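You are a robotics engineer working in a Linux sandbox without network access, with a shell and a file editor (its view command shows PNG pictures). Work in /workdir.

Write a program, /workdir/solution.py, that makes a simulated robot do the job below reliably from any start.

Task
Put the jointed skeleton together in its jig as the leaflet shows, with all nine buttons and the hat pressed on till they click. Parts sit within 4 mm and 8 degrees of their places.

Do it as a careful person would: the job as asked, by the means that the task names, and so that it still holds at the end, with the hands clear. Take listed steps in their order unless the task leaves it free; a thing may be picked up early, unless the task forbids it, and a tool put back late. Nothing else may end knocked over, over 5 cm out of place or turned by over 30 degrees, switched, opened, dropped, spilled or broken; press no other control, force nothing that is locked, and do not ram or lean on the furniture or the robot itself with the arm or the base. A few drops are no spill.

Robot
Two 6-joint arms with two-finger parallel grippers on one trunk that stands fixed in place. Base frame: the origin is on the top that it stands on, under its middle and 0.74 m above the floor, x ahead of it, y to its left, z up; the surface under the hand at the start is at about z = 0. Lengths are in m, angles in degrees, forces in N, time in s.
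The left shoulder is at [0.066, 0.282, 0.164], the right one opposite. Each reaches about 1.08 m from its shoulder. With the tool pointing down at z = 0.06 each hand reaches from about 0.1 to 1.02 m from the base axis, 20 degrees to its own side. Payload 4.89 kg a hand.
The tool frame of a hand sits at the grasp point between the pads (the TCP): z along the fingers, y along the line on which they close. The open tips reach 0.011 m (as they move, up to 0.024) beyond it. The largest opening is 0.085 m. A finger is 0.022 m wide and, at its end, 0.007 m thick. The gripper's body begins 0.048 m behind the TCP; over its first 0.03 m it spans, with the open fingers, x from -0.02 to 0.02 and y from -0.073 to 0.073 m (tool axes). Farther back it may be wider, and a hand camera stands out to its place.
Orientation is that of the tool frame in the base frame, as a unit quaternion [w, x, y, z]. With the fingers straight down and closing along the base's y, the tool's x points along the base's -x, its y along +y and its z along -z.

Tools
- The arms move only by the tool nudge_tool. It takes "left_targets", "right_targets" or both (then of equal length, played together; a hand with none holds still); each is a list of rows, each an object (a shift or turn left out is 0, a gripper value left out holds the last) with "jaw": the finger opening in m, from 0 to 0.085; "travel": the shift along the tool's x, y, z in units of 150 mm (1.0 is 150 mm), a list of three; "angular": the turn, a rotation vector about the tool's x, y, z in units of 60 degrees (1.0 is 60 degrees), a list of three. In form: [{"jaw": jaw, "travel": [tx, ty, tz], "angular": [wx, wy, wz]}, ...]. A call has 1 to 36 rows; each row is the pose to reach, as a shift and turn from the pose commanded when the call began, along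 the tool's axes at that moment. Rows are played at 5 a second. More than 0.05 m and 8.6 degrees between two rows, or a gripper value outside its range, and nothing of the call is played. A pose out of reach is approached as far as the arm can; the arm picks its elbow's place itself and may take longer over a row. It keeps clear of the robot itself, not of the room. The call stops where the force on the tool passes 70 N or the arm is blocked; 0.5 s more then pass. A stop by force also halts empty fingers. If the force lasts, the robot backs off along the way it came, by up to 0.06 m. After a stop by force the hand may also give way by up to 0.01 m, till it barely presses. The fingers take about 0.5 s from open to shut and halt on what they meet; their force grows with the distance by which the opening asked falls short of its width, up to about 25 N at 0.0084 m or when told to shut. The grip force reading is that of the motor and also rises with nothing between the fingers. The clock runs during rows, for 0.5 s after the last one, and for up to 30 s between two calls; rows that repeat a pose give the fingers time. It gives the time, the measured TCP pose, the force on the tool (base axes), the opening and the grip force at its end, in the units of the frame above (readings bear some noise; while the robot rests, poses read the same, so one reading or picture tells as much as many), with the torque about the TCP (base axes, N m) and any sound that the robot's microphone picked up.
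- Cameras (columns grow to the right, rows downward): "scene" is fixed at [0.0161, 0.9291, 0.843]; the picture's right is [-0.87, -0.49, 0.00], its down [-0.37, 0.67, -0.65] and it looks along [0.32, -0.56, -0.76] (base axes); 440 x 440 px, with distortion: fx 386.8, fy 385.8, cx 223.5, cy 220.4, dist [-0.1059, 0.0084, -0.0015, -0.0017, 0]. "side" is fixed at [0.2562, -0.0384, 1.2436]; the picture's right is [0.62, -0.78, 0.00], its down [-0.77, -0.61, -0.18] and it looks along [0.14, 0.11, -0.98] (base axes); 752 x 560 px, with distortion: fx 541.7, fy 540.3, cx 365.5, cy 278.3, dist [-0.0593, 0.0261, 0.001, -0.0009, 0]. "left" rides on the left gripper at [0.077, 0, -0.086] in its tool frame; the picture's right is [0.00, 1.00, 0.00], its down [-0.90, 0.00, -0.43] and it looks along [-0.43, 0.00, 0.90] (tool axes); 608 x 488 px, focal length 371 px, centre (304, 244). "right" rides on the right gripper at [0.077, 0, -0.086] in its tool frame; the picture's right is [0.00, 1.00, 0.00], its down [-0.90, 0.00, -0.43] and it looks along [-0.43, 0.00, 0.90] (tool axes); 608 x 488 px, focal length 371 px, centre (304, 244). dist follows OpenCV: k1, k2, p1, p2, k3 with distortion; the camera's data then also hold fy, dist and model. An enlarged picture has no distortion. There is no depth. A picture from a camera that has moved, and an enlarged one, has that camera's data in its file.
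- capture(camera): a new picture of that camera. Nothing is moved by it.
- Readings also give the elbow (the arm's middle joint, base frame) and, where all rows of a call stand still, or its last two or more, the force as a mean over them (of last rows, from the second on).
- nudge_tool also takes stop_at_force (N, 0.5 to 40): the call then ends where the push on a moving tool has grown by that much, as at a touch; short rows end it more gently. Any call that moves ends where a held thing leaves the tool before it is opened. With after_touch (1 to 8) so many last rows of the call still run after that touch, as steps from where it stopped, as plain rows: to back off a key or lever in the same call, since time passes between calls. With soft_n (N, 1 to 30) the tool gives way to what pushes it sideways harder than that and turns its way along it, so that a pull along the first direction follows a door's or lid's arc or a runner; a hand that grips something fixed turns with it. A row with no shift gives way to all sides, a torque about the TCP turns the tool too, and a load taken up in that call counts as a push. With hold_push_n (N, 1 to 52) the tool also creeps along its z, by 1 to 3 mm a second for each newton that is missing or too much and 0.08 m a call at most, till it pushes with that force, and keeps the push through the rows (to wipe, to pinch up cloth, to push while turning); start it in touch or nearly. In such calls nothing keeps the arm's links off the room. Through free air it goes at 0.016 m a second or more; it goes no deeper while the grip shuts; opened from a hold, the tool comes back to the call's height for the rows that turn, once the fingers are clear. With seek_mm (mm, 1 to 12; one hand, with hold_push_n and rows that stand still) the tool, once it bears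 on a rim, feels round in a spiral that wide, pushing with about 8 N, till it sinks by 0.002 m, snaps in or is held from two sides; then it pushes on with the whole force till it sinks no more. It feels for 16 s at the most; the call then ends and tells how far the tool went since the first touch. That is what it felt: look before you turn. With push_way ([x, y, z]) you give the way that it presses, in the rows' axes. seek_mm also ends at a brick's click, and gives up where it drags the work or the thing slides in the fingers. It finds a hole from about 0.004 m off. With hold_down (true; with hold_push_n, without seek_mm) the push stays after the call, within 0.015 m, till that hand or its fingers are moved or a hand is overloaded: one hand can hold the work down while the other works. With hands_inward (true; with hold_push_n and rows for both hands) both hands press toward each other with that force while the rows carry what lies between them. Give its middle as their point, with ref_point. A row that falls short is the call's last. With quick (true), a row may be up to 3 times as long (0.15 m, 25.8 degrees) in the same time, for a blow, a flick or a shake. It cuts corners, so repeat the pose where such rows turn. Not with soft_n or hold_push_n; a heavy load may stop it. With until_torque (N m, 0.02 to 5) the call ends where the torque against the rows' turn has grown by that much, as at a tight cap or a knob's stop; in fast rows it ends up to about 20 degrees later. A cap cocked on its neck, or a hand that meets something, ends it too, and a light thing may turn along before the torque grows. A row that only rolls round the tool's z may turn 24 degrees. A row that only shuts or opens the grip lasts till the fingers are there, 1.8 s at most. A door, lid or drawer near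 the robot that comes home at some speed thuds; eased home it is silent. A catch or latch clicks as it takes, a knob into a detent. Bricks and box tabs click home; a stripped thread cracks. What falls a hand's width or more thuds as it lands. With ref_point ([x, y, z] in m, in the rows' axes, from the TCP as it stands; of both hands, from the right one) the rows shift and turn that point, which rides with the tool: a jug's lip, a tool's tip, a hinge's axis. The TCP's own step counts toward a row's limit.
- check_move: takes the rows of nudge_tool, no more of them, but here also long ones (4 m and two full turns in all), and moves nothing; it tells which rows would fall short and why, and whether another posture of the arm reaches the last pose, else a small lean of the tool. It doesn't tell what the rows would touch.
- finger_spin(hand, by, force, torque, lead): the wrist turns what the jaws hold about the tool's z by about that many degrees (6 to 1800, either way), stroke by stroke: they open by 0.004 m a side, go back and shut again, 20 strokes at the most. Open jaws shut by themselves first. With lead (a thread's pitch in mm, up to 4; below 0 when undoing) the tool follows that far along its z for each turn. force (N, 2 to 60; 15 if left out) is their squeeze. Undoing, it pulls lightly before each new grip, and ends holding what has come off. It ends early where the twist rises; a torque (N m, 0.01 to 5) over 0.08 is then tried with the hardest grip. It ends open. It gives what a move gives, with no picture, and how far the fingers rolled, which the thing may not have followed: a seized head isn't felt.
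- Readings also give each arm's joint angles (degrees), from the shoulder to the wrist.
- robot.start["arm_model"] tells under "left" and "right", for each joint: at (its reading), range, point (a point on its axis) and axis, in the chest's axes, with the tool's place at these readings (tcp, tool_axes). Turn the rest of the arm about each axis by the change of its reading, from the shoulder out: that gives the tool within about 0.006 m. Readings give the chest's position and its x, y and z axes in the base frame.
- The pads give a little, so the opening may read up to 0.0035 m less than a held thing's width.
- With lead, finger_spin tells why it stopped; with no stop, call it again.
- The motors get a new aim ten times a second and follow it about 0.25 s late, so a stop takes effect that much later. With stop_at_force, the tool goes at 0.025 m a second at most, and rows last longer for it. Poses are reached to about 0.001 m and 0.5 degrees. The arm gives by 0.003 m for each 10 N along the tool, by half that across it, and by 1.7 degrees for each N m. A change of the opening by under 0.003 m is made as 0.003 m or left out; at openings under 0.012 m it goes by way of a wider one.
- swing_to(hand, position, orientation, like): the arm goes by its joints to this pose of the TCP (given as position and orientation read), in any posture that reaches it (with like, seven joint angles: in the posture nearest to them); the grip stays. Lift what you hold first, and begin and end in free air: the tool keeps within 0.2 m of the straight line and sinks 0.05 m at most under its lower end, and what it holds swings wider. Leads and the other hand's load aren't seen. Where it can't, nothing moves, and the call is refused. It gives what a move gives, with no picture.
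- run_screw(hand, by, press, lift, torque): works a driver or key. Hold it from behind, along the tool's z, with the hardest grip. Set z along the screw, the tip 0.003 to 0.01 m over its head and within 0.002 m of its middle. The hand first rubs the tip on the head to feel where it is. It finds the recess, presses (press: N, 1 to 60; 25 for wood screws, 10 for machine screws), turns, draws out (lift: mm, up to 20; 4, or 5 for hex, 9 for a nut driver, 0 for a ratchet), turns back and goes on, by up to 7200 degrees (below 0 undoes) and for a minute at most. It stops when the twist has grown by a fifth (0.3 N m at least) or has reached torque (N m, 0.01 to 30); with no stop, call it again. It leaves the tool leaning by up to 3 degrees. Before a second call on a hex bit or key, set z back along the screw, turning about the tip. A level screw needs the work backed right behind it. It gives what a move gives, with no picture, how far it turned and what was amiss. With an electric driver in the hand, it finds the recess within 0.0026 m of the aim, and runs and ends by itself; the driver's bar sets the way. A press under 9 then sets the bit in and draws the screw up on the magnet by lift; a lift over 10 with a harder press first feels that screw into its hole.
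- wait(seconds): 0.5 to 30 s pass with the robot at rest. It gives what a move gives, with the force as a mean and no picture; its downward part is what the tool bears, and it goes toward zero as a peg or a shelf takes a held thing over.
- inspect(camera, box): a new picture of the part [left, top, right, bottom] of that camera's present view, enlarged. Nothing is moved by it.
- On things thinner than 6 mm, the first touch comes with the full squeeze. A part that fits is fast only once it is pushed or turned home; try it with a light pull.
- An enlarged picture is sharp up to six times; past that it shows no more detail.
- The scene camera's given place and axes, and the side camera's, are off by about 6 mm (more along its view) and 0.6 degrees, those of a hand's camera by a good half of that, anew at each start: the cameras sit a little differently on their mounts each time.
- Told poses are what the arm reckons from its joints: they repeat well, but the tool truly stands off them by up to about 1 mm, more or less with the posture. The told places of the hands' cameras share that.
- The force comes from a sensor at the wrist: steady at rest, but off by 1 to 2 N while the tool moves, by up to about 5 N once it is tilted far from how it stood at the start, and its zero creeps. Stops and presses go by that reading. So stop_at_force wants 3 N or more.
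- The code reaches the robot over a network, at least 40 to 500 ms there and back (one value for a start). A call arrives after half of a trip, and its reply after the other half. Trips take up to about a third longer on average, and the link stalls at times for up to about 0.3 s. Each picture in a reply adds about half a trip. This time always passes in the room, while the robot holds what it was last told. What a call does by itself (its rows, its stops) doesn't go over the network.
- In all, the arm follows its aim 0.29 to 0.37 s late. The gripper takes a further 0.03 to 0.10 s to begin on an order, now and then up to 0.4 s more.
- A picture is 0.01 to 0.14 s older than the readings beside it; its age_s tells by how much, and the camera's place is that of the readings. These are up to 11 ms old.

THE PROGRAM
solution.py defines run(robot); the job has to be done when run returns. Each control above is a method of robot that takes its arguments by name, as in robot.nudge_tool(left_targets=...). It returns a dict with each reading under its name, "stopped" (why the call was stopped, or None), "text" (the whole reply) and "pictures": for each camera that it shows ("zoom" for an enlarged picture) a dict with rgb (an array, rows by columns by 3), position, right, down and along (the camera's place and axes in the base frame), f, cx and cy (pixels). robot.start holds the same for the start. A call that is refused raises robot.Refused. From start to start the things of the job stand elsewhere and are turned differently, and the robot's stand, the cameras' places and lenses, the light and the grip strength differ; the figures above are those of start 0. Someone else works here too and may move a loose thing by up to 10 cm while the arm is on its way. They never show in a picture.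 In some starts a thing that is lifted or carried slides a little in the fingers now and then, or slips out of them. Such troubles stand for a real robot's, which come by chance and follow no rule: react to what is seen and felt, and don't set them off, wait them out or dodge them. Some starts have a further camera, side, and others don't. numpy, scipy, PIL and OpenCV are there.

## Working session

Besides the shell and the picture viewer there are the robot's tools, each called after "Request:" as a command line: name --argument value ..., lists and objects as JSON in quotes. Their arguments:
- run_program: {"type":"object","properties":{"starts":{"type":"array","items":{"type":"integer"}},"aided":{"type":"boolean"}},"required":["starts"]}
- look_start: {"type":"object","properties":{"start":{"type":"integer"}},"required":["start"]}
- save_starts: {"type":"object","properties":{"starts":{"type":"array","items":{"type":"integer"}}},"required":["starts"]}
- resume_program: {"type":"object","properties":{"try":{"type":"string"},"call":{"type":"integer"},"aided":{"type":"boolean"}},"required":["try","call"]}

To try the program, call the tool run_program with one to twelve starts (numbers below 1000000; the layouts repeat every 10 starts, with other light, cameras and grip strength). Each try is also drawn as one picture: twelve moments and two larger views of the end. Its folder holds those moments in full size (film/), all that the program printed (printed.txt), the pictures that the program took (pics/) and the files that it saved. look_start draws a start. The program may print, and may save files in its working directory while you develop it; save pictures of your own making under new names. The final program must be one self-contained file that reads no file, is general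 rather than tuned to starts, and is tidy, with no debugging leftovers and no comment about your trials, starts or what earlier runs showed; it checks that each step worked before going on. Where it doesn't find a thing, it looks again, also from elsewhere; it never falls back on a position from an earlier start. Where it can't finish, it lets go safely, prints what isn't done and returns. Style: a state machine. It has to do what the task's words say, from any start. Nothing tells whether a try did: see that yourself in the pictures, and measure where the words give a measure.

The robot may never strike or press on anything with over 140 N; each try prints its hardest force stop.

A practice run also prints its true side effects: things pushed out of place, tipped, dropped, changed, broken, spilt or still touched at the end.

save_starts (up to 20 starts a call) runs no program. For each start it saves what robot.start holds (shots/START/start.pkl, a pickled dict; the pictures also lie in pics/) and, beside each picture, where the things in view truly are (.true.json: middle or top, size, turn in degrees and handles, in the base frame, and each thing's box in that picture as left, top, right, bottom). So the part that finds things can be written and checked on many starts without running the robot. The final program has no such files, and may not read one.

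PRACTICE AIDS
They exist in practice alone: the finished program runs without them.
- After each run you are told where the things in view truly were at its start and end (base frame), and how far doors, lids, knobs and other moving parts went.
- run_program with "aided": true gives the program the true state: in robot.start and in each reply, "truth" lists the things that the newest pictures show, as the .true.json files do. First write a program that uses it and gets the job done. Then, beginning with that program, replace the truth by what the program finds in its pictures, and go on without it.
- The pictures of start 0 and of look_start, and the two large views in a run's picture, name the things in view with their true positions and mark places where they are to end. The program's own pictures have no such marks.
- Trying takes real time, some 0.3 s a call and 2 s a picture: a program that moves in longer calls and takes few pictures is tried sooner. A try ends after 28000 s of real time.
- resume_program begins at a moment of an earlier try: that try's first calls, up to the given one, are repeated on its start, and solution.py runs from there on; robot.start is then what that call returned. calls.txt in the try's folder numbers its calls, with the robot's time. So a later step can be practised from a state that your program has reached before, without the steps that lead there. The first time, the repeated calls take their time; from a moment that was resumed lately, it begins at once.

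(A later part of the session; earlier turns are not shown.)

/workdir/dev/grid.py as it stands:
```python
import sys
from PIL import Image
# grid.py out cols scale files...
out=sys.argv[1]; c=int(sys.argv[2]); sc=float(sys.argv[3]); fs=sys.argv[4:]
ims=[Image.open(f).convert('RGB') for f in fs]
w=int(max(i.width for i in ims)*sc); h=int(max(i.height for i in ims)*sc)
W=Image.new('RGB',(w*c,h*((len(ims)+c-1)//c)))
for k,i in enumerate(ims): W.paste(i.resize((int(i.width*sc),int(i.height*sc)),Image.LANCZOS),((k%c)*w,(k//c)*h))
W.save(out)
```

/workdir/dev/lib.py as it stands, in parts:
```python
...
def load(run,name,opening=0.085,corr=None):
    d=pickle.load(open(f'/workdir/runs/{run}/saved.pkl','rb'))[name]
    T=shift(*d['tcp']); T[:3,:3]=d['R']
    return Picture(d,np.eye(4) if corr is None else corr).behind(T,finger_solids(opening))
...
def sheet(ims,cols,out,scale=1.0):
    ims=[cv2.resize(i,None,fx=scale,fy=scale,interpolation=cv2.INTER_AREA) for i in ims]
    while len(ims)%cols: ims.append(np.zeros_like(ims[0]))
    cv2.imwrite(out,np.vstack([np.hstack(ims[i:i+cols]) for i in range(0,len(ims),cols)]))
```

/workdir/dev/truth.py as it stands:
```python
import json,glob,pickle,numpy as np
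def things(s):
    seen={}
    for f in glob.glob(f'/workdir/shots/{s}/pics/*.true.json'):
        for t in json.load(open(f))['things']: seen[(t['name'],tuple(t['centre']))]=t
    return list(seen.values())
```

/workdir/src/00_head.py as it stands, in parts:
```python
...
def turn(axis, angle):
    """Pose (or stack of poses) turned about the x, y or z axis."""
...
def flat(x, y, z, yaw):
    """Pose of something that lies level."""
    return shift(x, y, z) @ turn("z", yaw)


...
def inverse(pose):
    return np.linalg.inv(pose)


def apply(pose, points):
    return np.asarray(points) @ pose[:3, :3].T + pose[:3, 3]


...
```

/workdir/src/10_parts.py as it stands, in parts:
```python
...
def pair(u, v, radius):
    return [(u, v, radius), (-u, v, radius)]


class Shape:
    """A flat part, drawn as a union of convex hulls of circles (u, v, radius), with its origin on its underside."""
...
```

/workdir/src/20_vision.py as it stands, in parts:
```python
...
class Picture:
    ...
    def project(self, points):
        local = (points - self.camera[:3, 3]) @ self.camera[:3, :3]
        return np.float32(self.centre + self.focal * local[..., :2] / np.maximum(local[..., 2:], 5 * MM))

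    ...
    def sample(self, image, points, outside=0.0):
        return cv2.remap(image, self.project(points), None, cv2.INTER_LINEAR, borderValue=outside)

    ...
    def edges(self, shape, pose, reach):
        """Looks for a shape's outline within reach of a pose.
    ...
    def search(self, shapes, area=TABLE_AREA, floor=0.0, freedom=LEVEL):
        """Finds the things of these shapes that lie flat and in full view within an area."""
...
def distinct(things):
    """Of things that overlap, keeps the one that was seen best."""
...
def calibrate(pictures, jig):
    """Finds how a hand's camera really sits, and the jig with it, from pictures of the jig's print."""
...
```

View /tmp/g.png

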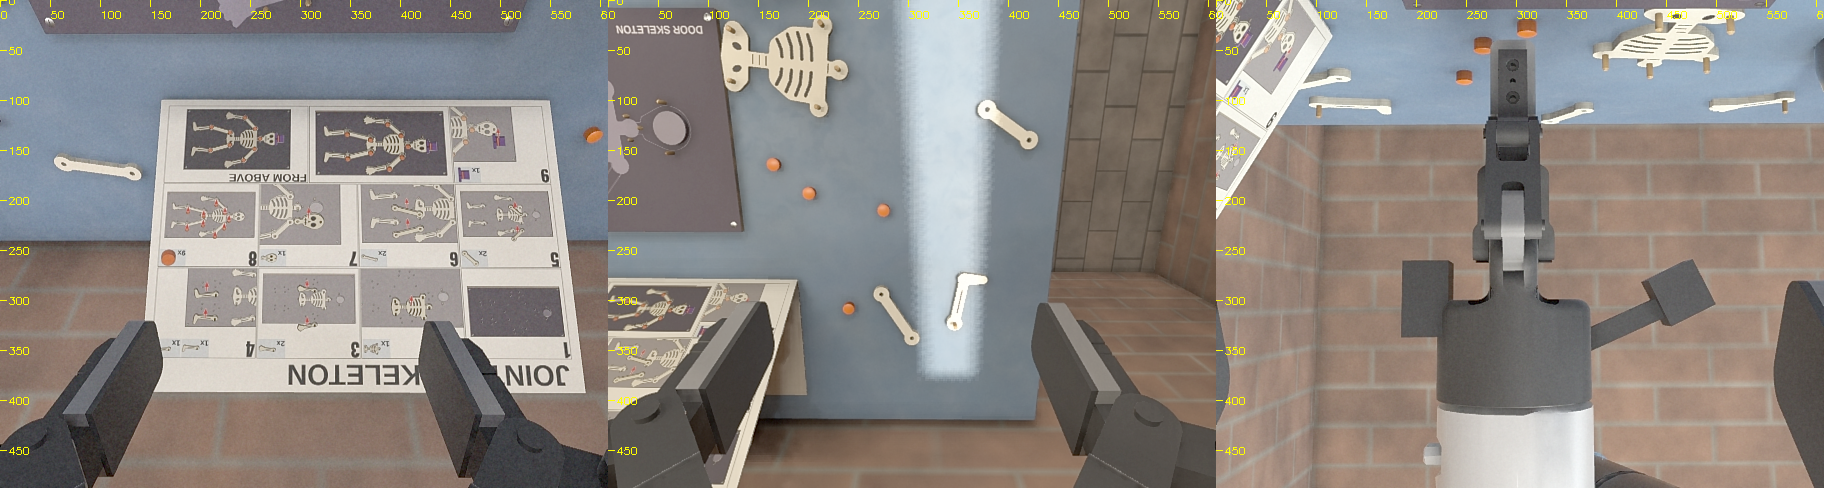

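```bash
cd /workdir; cat > /tmp/t4.py <<'E'
exec(open('/workdir/dev/lib.py').read())
from scipy.optimize import least_squares
np.set_printoptions(suppress=True,precision=4,linewidth=200)
a=load('003_start0','leaf'); b=load('009_start10','left0'); c=load('009_start10','left4')
def back(p,u,z=0):
    d=p.camera[:3,:3]@np.r_[(np.array(u)-p.centre)/p.focal,1]; return p.camera[:3,3]+d*(z-p.camera[2,3])/d[2]
print(a.camera[:3,3],back(a,(162,100),.003),back(a,(550,101),.003),'table edge',back(a,(50,240)),back(b,(300,419)),'foot',back(b,(797-608,281),.003),back(b,(806-608,394),.003),'left edge',back(b,(1035-608,419)),back(b,(1076-608,0)))
def P(x):
    T=flat(x[0],x[1],0.003,x[2])@turn('y',-x[3]); return apply(T,[(0,-x[4]/2,0),(0,x[4]/2,0),(x[5],x[4]/2,0),(x[5],-x[4]/2,0)])
def res(x):
    u=a.project(P(x)).astype(float); r=list((u[:3]-[(162,100),(550,101),(586,393)]).ravel())
    d=u[3]-u[0]; r.append(np.cross(d/np.linalg.norm(d),np.array([146,321])-u[0])); return np.array(r)
r=least_squares(res,[0.55,0.15,0.1,55,0.42,0.3],diff_step=1e-3); print(r.x,r.fun,P(r.x))
E
python3 /tmp/t4.py 2>/dev/null; cd runs; python3 ../dev/grid.py /tmp/g.png 5 0.5 009_start{10,41,22,3,34,25,6,27,28,9}/left4.png
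```

```text
[0.3429 0.1208 0.3858] [ 0.5577 -0.0366  0.003 ] [0.56   0.3921 0.003 ] table edge [ 0.801  -0.2912  0.    ] [0.7884 0.5442 0.    ] foot [0.5512 0.3868 0.003 ] [0.7394 0.3852 0.003 ] left edge [ 0.7881  0.7476 -0.    ] [0.1989 0.7441 0.    ]
[ 0.5588  0.1778 -0.2855 60.4242  0.4286  0.3061] [ 0.1418  0.0763  0.0638 -0.0737 -0.0555  0.0068 -0.1281] [[ 0.5578 -0.0365  0.003 ]
 [ 0.5599  0.3921  0.003 ]
 [ 0.711   0.3913  0.2692]
 [ 0.7088 -0.0372  0.2692]]
```

View /tmp/g.png

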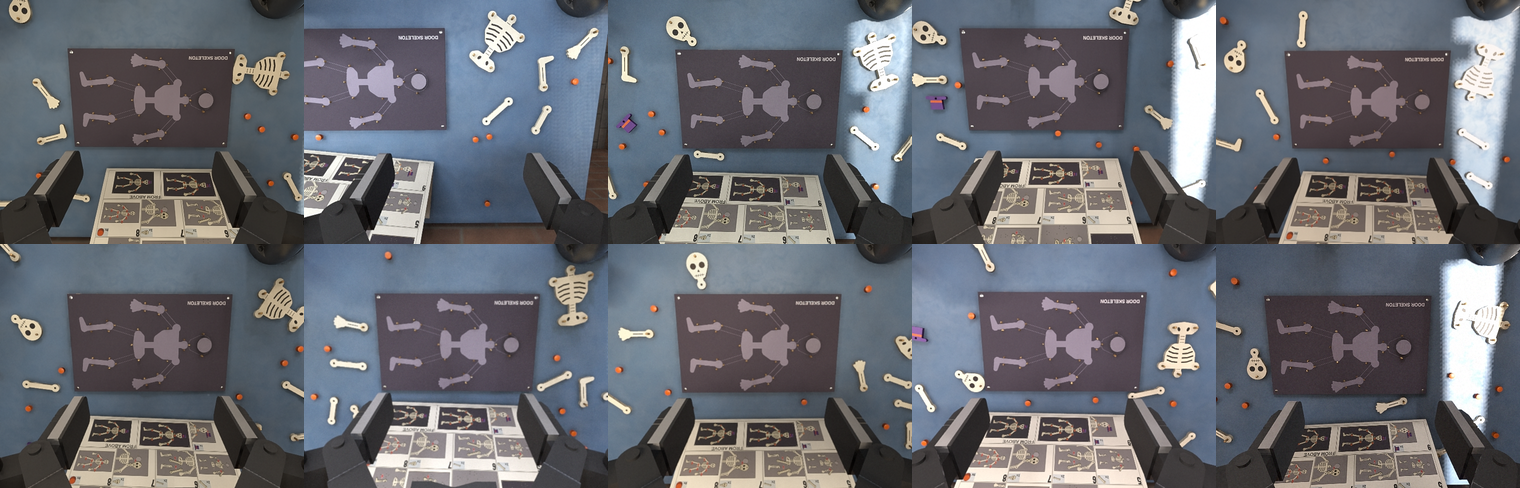

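```bash
cd /workdir; cat > /tmp/t5.py <<'E'
exec(open('/workdir/dev/lib.py').read())
ims=[]
Y,X=np.meshgrid(np.arange(-0.5,0.55,0.0015),np.arange(0.42,0.66,0.0015))
for s in (10,41,22,3,34,25,6,27,28,9):
    row=[]
    for n in ('left4','right4'):
        p=load(f'009_start{s}',n); im=np.uint8(p.sample(p.rgb,np.dstack([X,Y,0*X+0.003])))[:,:,::-1].copy()
        for y in np.arange(-0.5,0.55,0.1): cv2.line(im,(int((y+0.5)/0.0015),0),(int((y+0.5)/0.0015),8),(0,255,255))
        for x in (0.5,0.55,0.6): cv2.line(im,(0,int((x-0.42)/0.0015)),(10,int((x-0.42)/0.0015)),(0,255,255))
        ims.append(im)
sheet(ims,2,'/tmp/g.png',1)
E
python3 /tmp/t5.py
```

```text
(no output)
```

View /tmp/g.png

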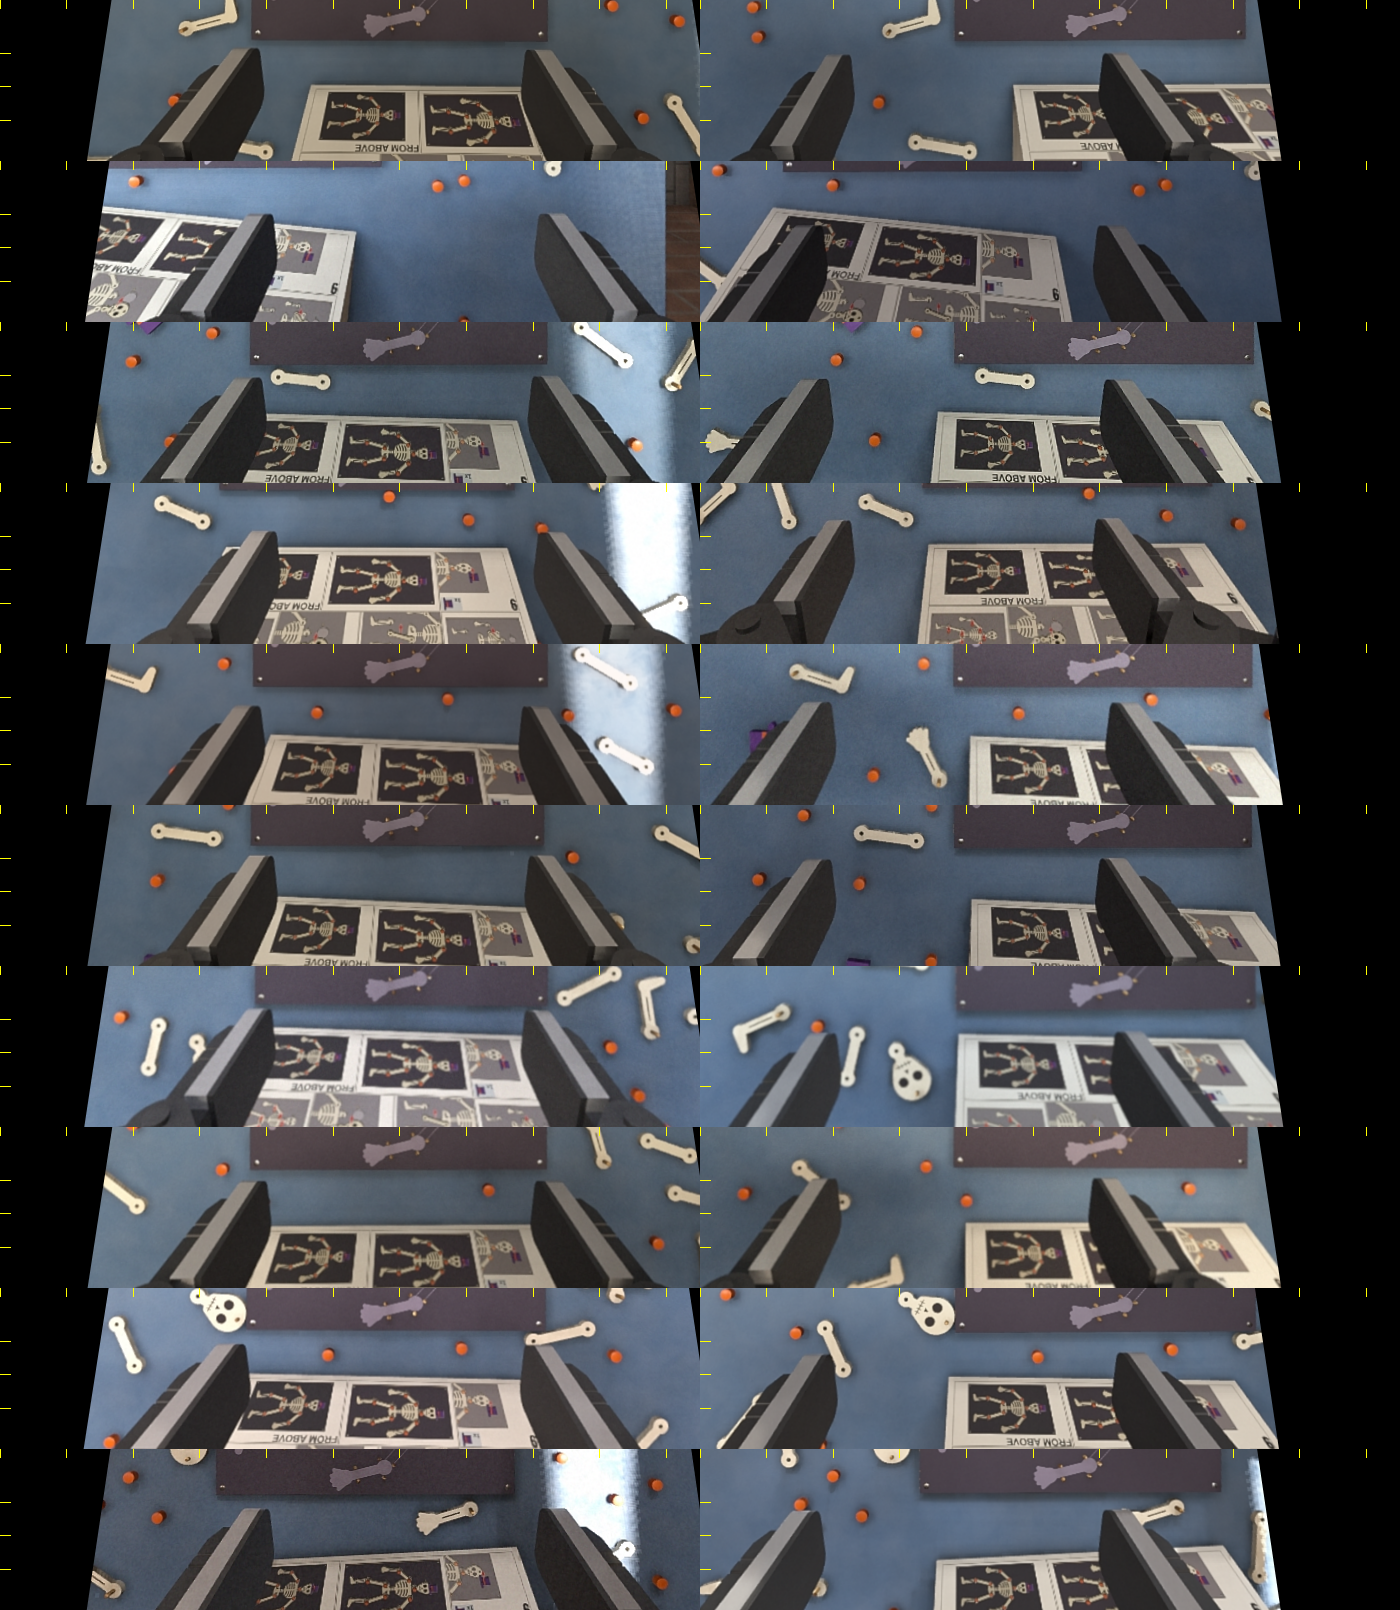

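```bash
cd /workdir; tail -32 runs/007_start0/printed.txt | cut -c1-250; python3 - <<'E'
import pickle,numpy as np
d=pickle.load(open('/workdir/runs/008_start0/probe.pkl','rb')); print(type(d),len(d)); print(d[0] if isinstance(d,list) else list(d)[:3])
E
cat dev/t_model.py; tail -22 runs/008_start0/solution.py
```

```text
    [0.4998, 0.33, 0.0111] [0.4, -0.6, 1.1]
step 0.0002 [-0.6 -0.1 -0.6] [-0.7 -0.1 -0.6] [0.0, 0.0, 1.0, -0.002]
step 0.0005 [-0.2  0.  -0.6] [-0.2 -0.1 -0.5] [0.0, 0.0, 1.0, -0.002]
step 0.001 [-0.3  0.5 -0.8] [-0.2  0.5 -0.7] [0.0, 0.0, 1.0, -0.002]
step 0.002 [ 0.4 -0.1 -0.1] [ 0.4  0.  -0. ] [0.0, 0.0, 1.0, -0.002]
step 0.005 [-0.4 -0.1 -0. ] [-0.5 -0.2 -0.1] [0.0, 0.0, 1.0, -0.002]
step 0.02 [-0.4  0.5  0.2] [-0.4  0.3  0.2] [0.0, 0.0, 1.0, -0.003]
step -0.0002 [-0.2  0.5  0.2] [-0.2  0.5  0.2] [0.0, 0.0, 1.0, -0.003]
step -0.0005 [-0.5  0.3  0.2] [-0.5  0.3  0.2] [0.0, 0.0, 1.0, -0.003]
step -0.001 [0.3 0.1 0.2] [0.3 0.1 0.2] [0.0, 0.0, 1.0, -0.003]
step -0.02 [-0.4 -0.1 -0.5] [ 0.   0.2 -0.6] [0.0, -0.001, 1.0, -0.003]
clock: 131.9
left_position: [0.507, 0.3372, 0.0994]
left_orientation: [0.0, -0.001, 1.0, -0.003]
left_contact_force: [-0.1, 0.0, 0.0]
left_mean force: [0.33, -0.21, -0.2]
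left_moment: [0.0, -0.01, -0.01]
left_width: 0.0852
left_finger_force: 0.0
left_joint angles: [-6.8, 3.9, 0.0, 125.0, 128.9, 89.7, -6.8]
left_elbow: [0.0902, 0.4161, 0.588]
right_position: [0.4003, -0.4997, 0.3]
right_orientation: [-0.001, -0.001, 1.0, 0.001]
right_contact_force: [0.2, 0.6, -0.1]
right_mean force: [0.37, 0.65, -0.16]
right_moment: [-0.09, 0.02, -0.02]
right_width: 0.0852
right_finger_force: 0.0
right_joint angles: [-35.7, -23.4, 0.0, 115.1, 91.7, 90.0, -35.8]
right_elbow: [-0.0732, -0.3159, 0.5541]
chest position: [0.0002, 0.0001, 0.1642]
chest axes: [[1.0, 0.0, 0.0], [0.0, 1.0, 0.0], [0.0, 0.0, 1.0]]
<class 'list'> 290
{'side': 'left', 'pts': [(array([0.35308402, 0.48404494, 0.025     ]), array([[ 0.54919192,  0.82806631, -0.11266953],
       [ 0.82837689, -0.52160702,  0.20424947],
       [ 0.11036289, -0.20550499, -0.97241335]])), (array([0.34610583, 0.48252006, 0.025     ]), array([[ 0.54919192,  0.82806631, -0.11266953],
       [ 0.82837689, -0.52160702,  0.20424947],
       [ 0.11036289, -0.20550499, -0.97241335]])), (array([0.33912764, 0.48099518, 0.025     ]), array([[ 0.54919192,  0.82806631, -0.11266953],
       [ 0.82837689, -0.52160702,  0.20424947],
       [ 0.11036289, -0.20550499, -0.97241335]])), (array([0.33214945, 0.4794703 , 0.025     ]), array([[ 0.54919192,  0.82806631, -0.11266953],
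       [ 0.82837689, -0.52160702,  0.20424947],
       [ 0.11036289, -0.20550499, -0.97241335]])), (array([0.32517126, 0.47794542, 0.025     ]), array([[ 0.54919192,  0.82806631, -0.11266953],
       [ 0.82837689, -0.52160702,  0.20424947],
       [ 0.11036289, -0.20550499, -0.97241335]])), (array([0.31819307, 0.47642055, 0.025     ]), array([[ 0.54919192,  0.82806631, -0.11266953],
       [ 0.82837689, -0.52160702,  0.20424947],
       [ 0.11036289, -0.20550499, -0.97241335]])), (array([0.31121488, 0.47489567, 0.025     ]), array([[ 0.54919192,  0.82806631, -0.11266953],
       [ 0.82837689, -0.52160702,  0.20424947],
       [ 0.11036289, -0.20550499, -0.97241335]])), (array([0.30423669, 0.47337079, 0.025     ]), array([[ 0.54919192,  0.82806631, -0.11266953],
       [ 0.82837689, -0.52160702,  0.20424947],
       [ 0.11036289, -0.20550499, -0.97241335]])), (array([0.2972585 , 0.47184591, 0.025     ]), array([[ 0.54919192,  0.82806631, -0.11266953],
       [ 0.82837689, -0.52160702,  0.20424947],
       [ 0.11036289, -0.20550499, -0.97241335]])), (array([0.2902803 , 0.47032103, 0.025     ]), array([[ 0.54919192,  0.82806631, -0.11266953],
       [ 0.82837689, -0.52160702,  0.20424947],
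       [ 0.11036289, -0.20550499, -0.97241335]])), (array([0.28330211, 0.46879615, 0.025     ]), array([[ 0.54919192,  0.82806631, -0.11266953],
       [ 0.82837689, -0.52160702,  0.20424947],
       [ 0.11036289, -0.20550499, -0.97241335]])), (array([0.27632392, 0.46727127, 0.025     ]), array([[ 0.54919192,  0.82806631, -0.11266953],
       [ 0.82837689, -0.52160702,  0.20424947],
       [ 0.11036289, -0.20550499, -0.97241335]])), (array([0.26934573, 0.46574639, 0.025     ]), array([[ 0.54919192,  0.82806631, -0.11266953],
       [ 0.82837689, -0.52160702,  0.20424947],
       [ 0.11036289, -0.20550499, -0.97241335]])), (array([0.26236754, 0.46422151, 0.025     ]), array([[ 0.54919192,  0.82806631, -0.11266953],
       [ 0.82837689, -0.52160702,  0.20424947],
       [ 0.11036289, -0.20550499, -0.97241335]])), (array([0.25538935, 0.46269663, 0.025     ]), array([[ 0.54919192,  0.82806631, -0.11266953],
       [ 0.82837689, -0.52160702,  0.20424947],
       [ 0.11036289, -0.20550499, -0.97241335]])), (array([0.24841116, 0.46117175, 0.025     ]), array([[ 0.54919192,  0.82806631, -0.11266953],
       [ 0.82837689, -0.52160702,  0.20424947],
       [ 0.11036289, -0.20550499, -0.97241335]])), (array([0.24143297, 0.45964687, 0.025     ]), array([[ 0.54919192,  0.82806631, -0.11266953],
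       [ 0.82837689, -0.52160702,  0.20424947],
       [ 0.11036289, -0.20550499, -0.97241335]])), (array([0.23445478, 0.45812199, 0.025     ]), array([[ 0.54919192,  0.82806631, -0.11266953],
       [ 0.82837689, -0.52160702,  0.20424947],
       [ 0.11036289, -0.20550499, -0.97241335]])), (array([0.22747659, 0.45659711, 0.025     ]), array([[ 0.54919192,  0.82806631, -0.11266953],
       [ 0.82837689, -0.52160702,  0.20424947],
       [ 0.11036289, -0.20550499, -0.97241335]])), (array([0.22049839, 0.45507223, 0.025     ]), array([[ 0.54919192,  0.82806631, -0.11266953],
       [ 0.82837689, -0.52160702,  0.20424947],
       [ 0.11036289, -0.20550499, -0.97241335]])), (array([0.2135202 , 0.45354735, 0.025     ]), array([[ 0.54919192,  0.82806631, -0.11266953],
       [ 0.82837689, -0.52160702,  0.20424947],
       [ 0.11036289, -0.20550499, -0.97241335]])), (array([0.20654201, 0.45202247, 0.025     ]), array([[ 0.54919192,  0.82806631, -0.11266953],
       [ 0.82837689, -0.52160702,  0.20424947],
       [ 0.11036289, -0.20550499, -0.97241335]])), (array([0.19956382, 0.45049759, 0.025     ]), array([[ 0.54919192,  0.82806631, -0.11266953],
       [ 0.82837689, -0.52160702,  0.20424947],
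       [ 0.11036289, -0.20550499, -0.97241335]])), (array([0.19258563, 0.44897271, 0.025     ]), array([[ 0.54919192,  0.82806631, -0.11266953],
       [ 0.82837689, -0.52160702,  0.20424947],
       [ 0.11036289, -0.20550499, -0.97241335]])), (array([0.18560744, 0.44744783, 0.025     ]), array([[ 0.54919192,  0.82806631, -0.11266953],
       [ 0.82837689, -0.52160702,  0.20424947],
       [ 0.11036289, -0.20550499, -0.97241335]])), (array([0.17862925, 0.44592295, 0.025     ]), array([[ 0.54919192,  0.82806631, -0.11266953],
       [ 0.82837689, -0.52160702,  0.20424947],
       [ 0.11036289, -0.20550499, -0.97241335]])), (array([0.17165106, 0.44439807, 0.025     ]), array([[ 0.54919192,  0.82806631, -0.11266953],
       [ 0.82837689, -0.52160702,  0.20424947],
       [ 0.11036289, -0.20550499, -0.97241335]])), (array([0.16467287, 0.44287319, 0.025     ]), array([[ 0.54919192,  0.82806631, -0.11266953],
       [ 0.82837689, -0.52160702,  0.20424947],
       [ 0.11036289, -0.20550499, -0.97241335]])), (array([0.15769467, 0.44134831, 0.025     ]), array([[ 0.54919192,  0.82806631, -0.11266953],
       [ 0.82837689, -0.52160702,  0.20424947],
       [ 0.11036289, -0.20550499, -0.97241335]])), (array([0.15071648, 0.43982343, 0.025     ]), array([[ 0.54919192,  0.82806631, -0.11266953],
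       [ 0.82837689, -0.52160702,  0.20424947],
       [ 0.11036289, -0.20550499, -0.97241335]])), (array([0.14373829, 0.43829856, 0.025     ]), array([[ 0.54919192,  0.82806631, -0.11266953],
       [ 0.82837689, -0.52160702,  0.20424947],
       [ 0.11036289, -0.20550499, -0.97241335]])), (array([0.1367601 , 0.43677368, 0.025     ]), array([[ 0.54919192,  0.82806631, -0.11266953],
       [ 0.82837689, -0.52160702,  0.20424947],
       [ 0.11036289, -0.20550499, -0.97241335]])), (array([0.12978191, 0.4352488 , 0.025     ]), array([[ 0.54919192,  0.82806631, -0.11266953],
       [ 0.82837689, -0.52160702,  0.20424947],
       [ 0.11036289, -0.20550499, -0.97241335]])), (array([0.12280372, 0.43372392, 0.025     ]), array([[ 0.54919192,  0.82806631, -0.11266953],
       [ 0.82837689, -0.52160702,  0.20424947],
       [ 0.11036289, -0.20550499, -0.97241335]])), (array([0.11582553, 0.43219904, 0.025     ]), array([[ 0.54919192,  0.82806631, -0.11266953],
       [ 0.82837689, -0.52160702,  0.20424947],
       [ 0.11036289, -0.20550499, -0.97241335]])), (array([0.10884734, 0.43067416, 0.025     ]), array([[ 0.54919192,  0.82806631, -0.11266953],
       [ 0.82837689, -0.52160702,  0.20424947],
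       [ 0.11036289, -0.20550499, -0.97241335]]))], 'text': "left hand would fall short: row 11, 12, 13, 14, 15, 16, 17, 18, 19, 20, 21, 22, 23, 24, 25, 26, 27, 28, 29, 30, 31, 32, 33, 34, 35, 36 (row 11: the arm would meet the robot's body; short by 0.007 m and 0.0 degrees; no clear posture reaches the last pose from here)", 'row': 11, 'why': "the arm would meet the robot's body", 'other': array([-42.7, -21.2, 113.9,  92.7,  89.7, -42.7]), 'own': array([-20.3, -10.4, 129.3, 118.8,  89.8, -20.4])}
exec(open('/workdir/dev/base.py').read()); exec(open('/workdir/dev/kin.py').read())
exec(open('/workdir/src/00_head.py').read()); exec(open('/workdir/src/30_model.py').read())
DOWN4=DOWN
for side in ('left','right'):
    DOWN=np.diag([-1.,1,-1]); pts,R=fk(side,[20,10,100,95,70,40]); DOWN=DOWN4
    T=np.eye(4); T[:3,:3]=R; T[:3,3]=pts[-1]
    c=posture_of(side,T); F=Figure(side,c); print(c.round(3),abs(F.tool[0]-T).max(),F.possible,F.ends[0,3]-pts[2],F.ends[0,5]-pts[4])
        probe(L,R,dirn(a)*0.02+[0,0,z],Rt,dirn(a)*0.25+[0,0,z],Rt,out)
    bR=np.array([0.06,-0.42,0])
    L.go([0.45,0.2,0.15],DOWN)
    for j1 in (-40,-80,-120,-165):
        q=joints(R)
        for j in np.arange(q[0],j1-1,-10):
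            pts,Rt=fk('right',[j,-5,110,105,90,0]); R.go(pts[-1],Rt)
        pts,Rt=fk('right',[j1,-5,110,105,90,0]); R.go(pts[-1],Rt); print(joints(R))
        for i in range(30):
            a=rng.uniform(-10,100); lean=rng.uniform(0,30)*rng.integers(2); la=a+rng.uniform(-80,80)
            Rl=Rot.from_rotvec(np.cross([0,0,1],dirn(la))*lean,degrees=True).as_matrix()
            Rt=Rl@Rz(rng.uniform(-170,100))@DOWN; z=rng.choice([0.025,0.025,0.1])
            probe(L,R,bR+dirn(a)*0.05+[0,0,z],Rt,bR+dirn(a)*0.30+[0,0,z],Rt,out)
    pickle.dump(out,open('probe.pkl','wb'))
    L.go([0.40,0.42,0.10],DOWN)
    q=ik('left',L.p,L.R,True); print('flip',q)
    for p in ([0.40,0.42,0.10],[0.33,0.42,0.15]):
        q=ik('left',p,Rz(150)@DOWN,True); print(q)
        try:
            o=robot.swing_to(hand='left',position=p,orientation=R2q(Rz(150)@DOWN),like=[q[0],q[1],0,q[2],q[3],q[4],q[5]]); print(o['text'][:330]); L.upd(o); L.p=L.mp.copy(); L.R=L.mR.copy()
        except robot.Refused as e: print('refused',e)
    print(check(L,[([0.06+r,0.42,0.025],L.R) for r in np.arange(0.3,0.05,-0.01)])['text'])
```

```bash
cd /workdir; cat > /tmp/t6.py <<'E'
exec(open('/workdir/dev/lib.py').read())
np.set_printoptions(suppress=True,precision=1,linewidth=200)
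ps=[load('010_start3',f'left{i}') for i in range(10)]
X,J,ok=calibrate(ps,distinct(ps[0].search([JIG],freedom=LOOSE))[0].pose)
for p in ps: p.camera=p.told@X
R=Shape('plate',[pair(133,130,0.1)+pair(133,-312,0.1)],tint=(0,-1,0))
for p in (ps[0],ps[4],ps[6]):
    pts,pl,off,_=p.edges(R,J,8*MM); l=apply(inverse(J),pts)*1e3
    print([ (n,round(float(np.median(off[m])*1e3),1)) for n,m in (('u+',l[:,0]>132),('u-',l[:,0]<-132),('v+',l[:,1]>129),('v-',l[:,1]<-311)) if m.sum()>30])
# space carving of the brass pins
U,V=np.meshgrid(np.arange(-125,125,0.5),np.arange(100,-280,-0.5)); vol=[]
for z in np.arange(9,34,1.0):
    P=apply(J,np.dstack([U,V,0*U+z])*MM); votes=0; n=0
    for p in ps:
        c=p.sample(p.rgb,P); vis=p.sample(p.hidden,P,1.0)<0.5
        votes=votes+vis*((c[...,0]-c[...,2])/(c.sum(-1)+1)>0.045); n=n+vis
    vol.append((votes>=0.75*n)&(n>=3))
vol=np.array(vol); cnt,lab,st,cen=cv2.connectedComponentsWithStats(np.uint8(vol[2:].any(0)))
for i in range(1,cnt):
    if st[i,4]<15: continue
    m=lab==i; area=np.array([(v&m).sum()*0.25 for v in vol]); top=np.nonzero(area)[0].max()+9
    print(np.array([cen[i,0]*0.5-125,100-cen[i,1]*0.5]),'top',top,'r',np.sqrt(area/np.pi)[:top-8:2])
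p=load('003_start0','skull'); t=distinct(p.search([SKULL],freedom=LOOSE))[0]; print(t.match,t.pose[:3,3]*1e3)
U,V=np.meshgrid(np.arange(-8,8,0.05),np.arange(76,60,-0.05))
ims=[np.uint8(p.sample(p.rgb,apply(t.pose,np.dstack([U,V,0*U+z])*MM)))[:,:,::-1].copy() for z in (8,11,14)]
for im in ims: cv2.circle(im,(160,160),60,(0,255,0),1); cv2.circle(im,(160,160),30,(0,255,0),1)
sheet(ims,3,'/tmp/g.png')
E
python3 /tmp/t6.py
```

```text
[('u+', 2.4), ('v+', -4.8), ('v-', 1.8)]
[('u+', 2.7), ('u-', 1.5), ('v-', 1.5)]
[('u-', 1.4), ('v+', -4.6), ('v-', 1.6)]
[29.3 48.2] top 33 r [5.  5.2 5.2 5.3 5.3 5.3 5.2 4.9 4.6 4.1 3.5 2.8 1.2]
[-30.3  48.7] top 31 r [4.4 4.7 4.7 4.7 4.7 4.6 4.5 4.1 3.5 2.8 1.5 0.3]
[-0.1 13.6] top 23 r [3.8 4.  3.8 3.5 3.1 2.5 1.6 0.4]
[-14.5  -0.4] top 22 r [3.7 3.7 3.5 3.1 2.6 2.1 1.3]
[14.2 -0.5] top 22 r [3.8 4.  3.8 3.4 2.9 2.3 1.4]
[ 44.6 -46.2] top 22 r [3.7 3.8 3.5 3.2 2.8 2.3 1.2]
[-45.  -46.2] top 22 r [3.5 3.6 3.3 3.  2.5 2.  1.2]
[-93.  -52.1] top 25 r [3.3 3.4 3.3 3.  2.7 2.3 1.7 1.1 0.5]
[ 90.7 -52.5] top 23 r [3.7 3.8 3.7 3.4 3.  2.5 1.9 0.7]
[108.6 -67. ] top 23 r [4.  4.1 3.9 3.6 3.2 2.5 1.6 0.4]
[-108.9  -68.6] top 22 r [3.5 3.6 3.4 3.1 2.7 2.1 1.3]
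[-81.6 -72.2] top 23 r [3.2 3.3 3.2 2.7 2.3 1.7 0.8 0.3]
[ 82.  -73.7] top 22 r [3.7 3.7 3.6 3.2 2.8 2.2 1.3]
[ 114.1 -104.5] top 23 r [4.  4.1 3.9 3.6 3.1 2.5 1.9 0.5]
[-110.5 -106.5] top 23 r [3.5 3.6 3.4 3.1 2.7 2.2 1.4 0.4]
[ -90.4 -109.2] top 21 r [3.1 3.3 3.  2.6 2.2 1.7 0.8]
[  94.8 -109.6] top 21 r [3.6 3.7 3.4 2.9 2.4 1.6 0.7]
[  42.2 -127.1] top 22 r [3.7 3.8 3.6 3.1 2.6 2.  1.1]
[ -42.5 -127.1] top 22 r [3.4 3.5 3.2 2.7 2.2 1.7 0.9]
[  -0.2 -145.5] top 22 r [3.4 3.5 3.2 2.9 2.4 1.7 0.8]
[ -53.6 -190.7] top 23 r [3.3 3.4 3.2 2.8 2.3 1.8 1.2 0.4]
[  52.9 -190.7] top 22 r [3.4 3.6 3.2 3.  2.5 2.1 1.3]
[ -37.8 -207.8] top 21 r [3.4 3.5 3.2 2.9 2.3 1.7 0.7]
[  37.3 -207.8] top 22 r [3.5 3.6 3.4 3.  2.4 1.9 1.1]
[ -65.2 -210.3] top 23 r [3.4 3.5 3.3 2.9 2.4 1.8 1.3 0.3]
[  64.5 -210.3] top 24 r [3.8 4.  3.9 3.5 3.1 2.6 2.  0.8]
[  35.5 -252.4] top 23 r [3.6 4.  3.8 3.5 3.1 2.5 1.6 0.5]
[ -36.7 -252.5] top 22 r [3.6 3.8 3.6 3.3 2.8 2.3 1.4]
[  55.6 -254.4] top 24 r [3.9 4.2 4.1 3.8 3.3 2.7 2.  0.9]
[ -56.9 -254.3] top 23 r [3.6 3.8 3.8 3.4 3.  2.3 1.4 0.4]
1.0 [  67.8 -226.8   -1. ]
```

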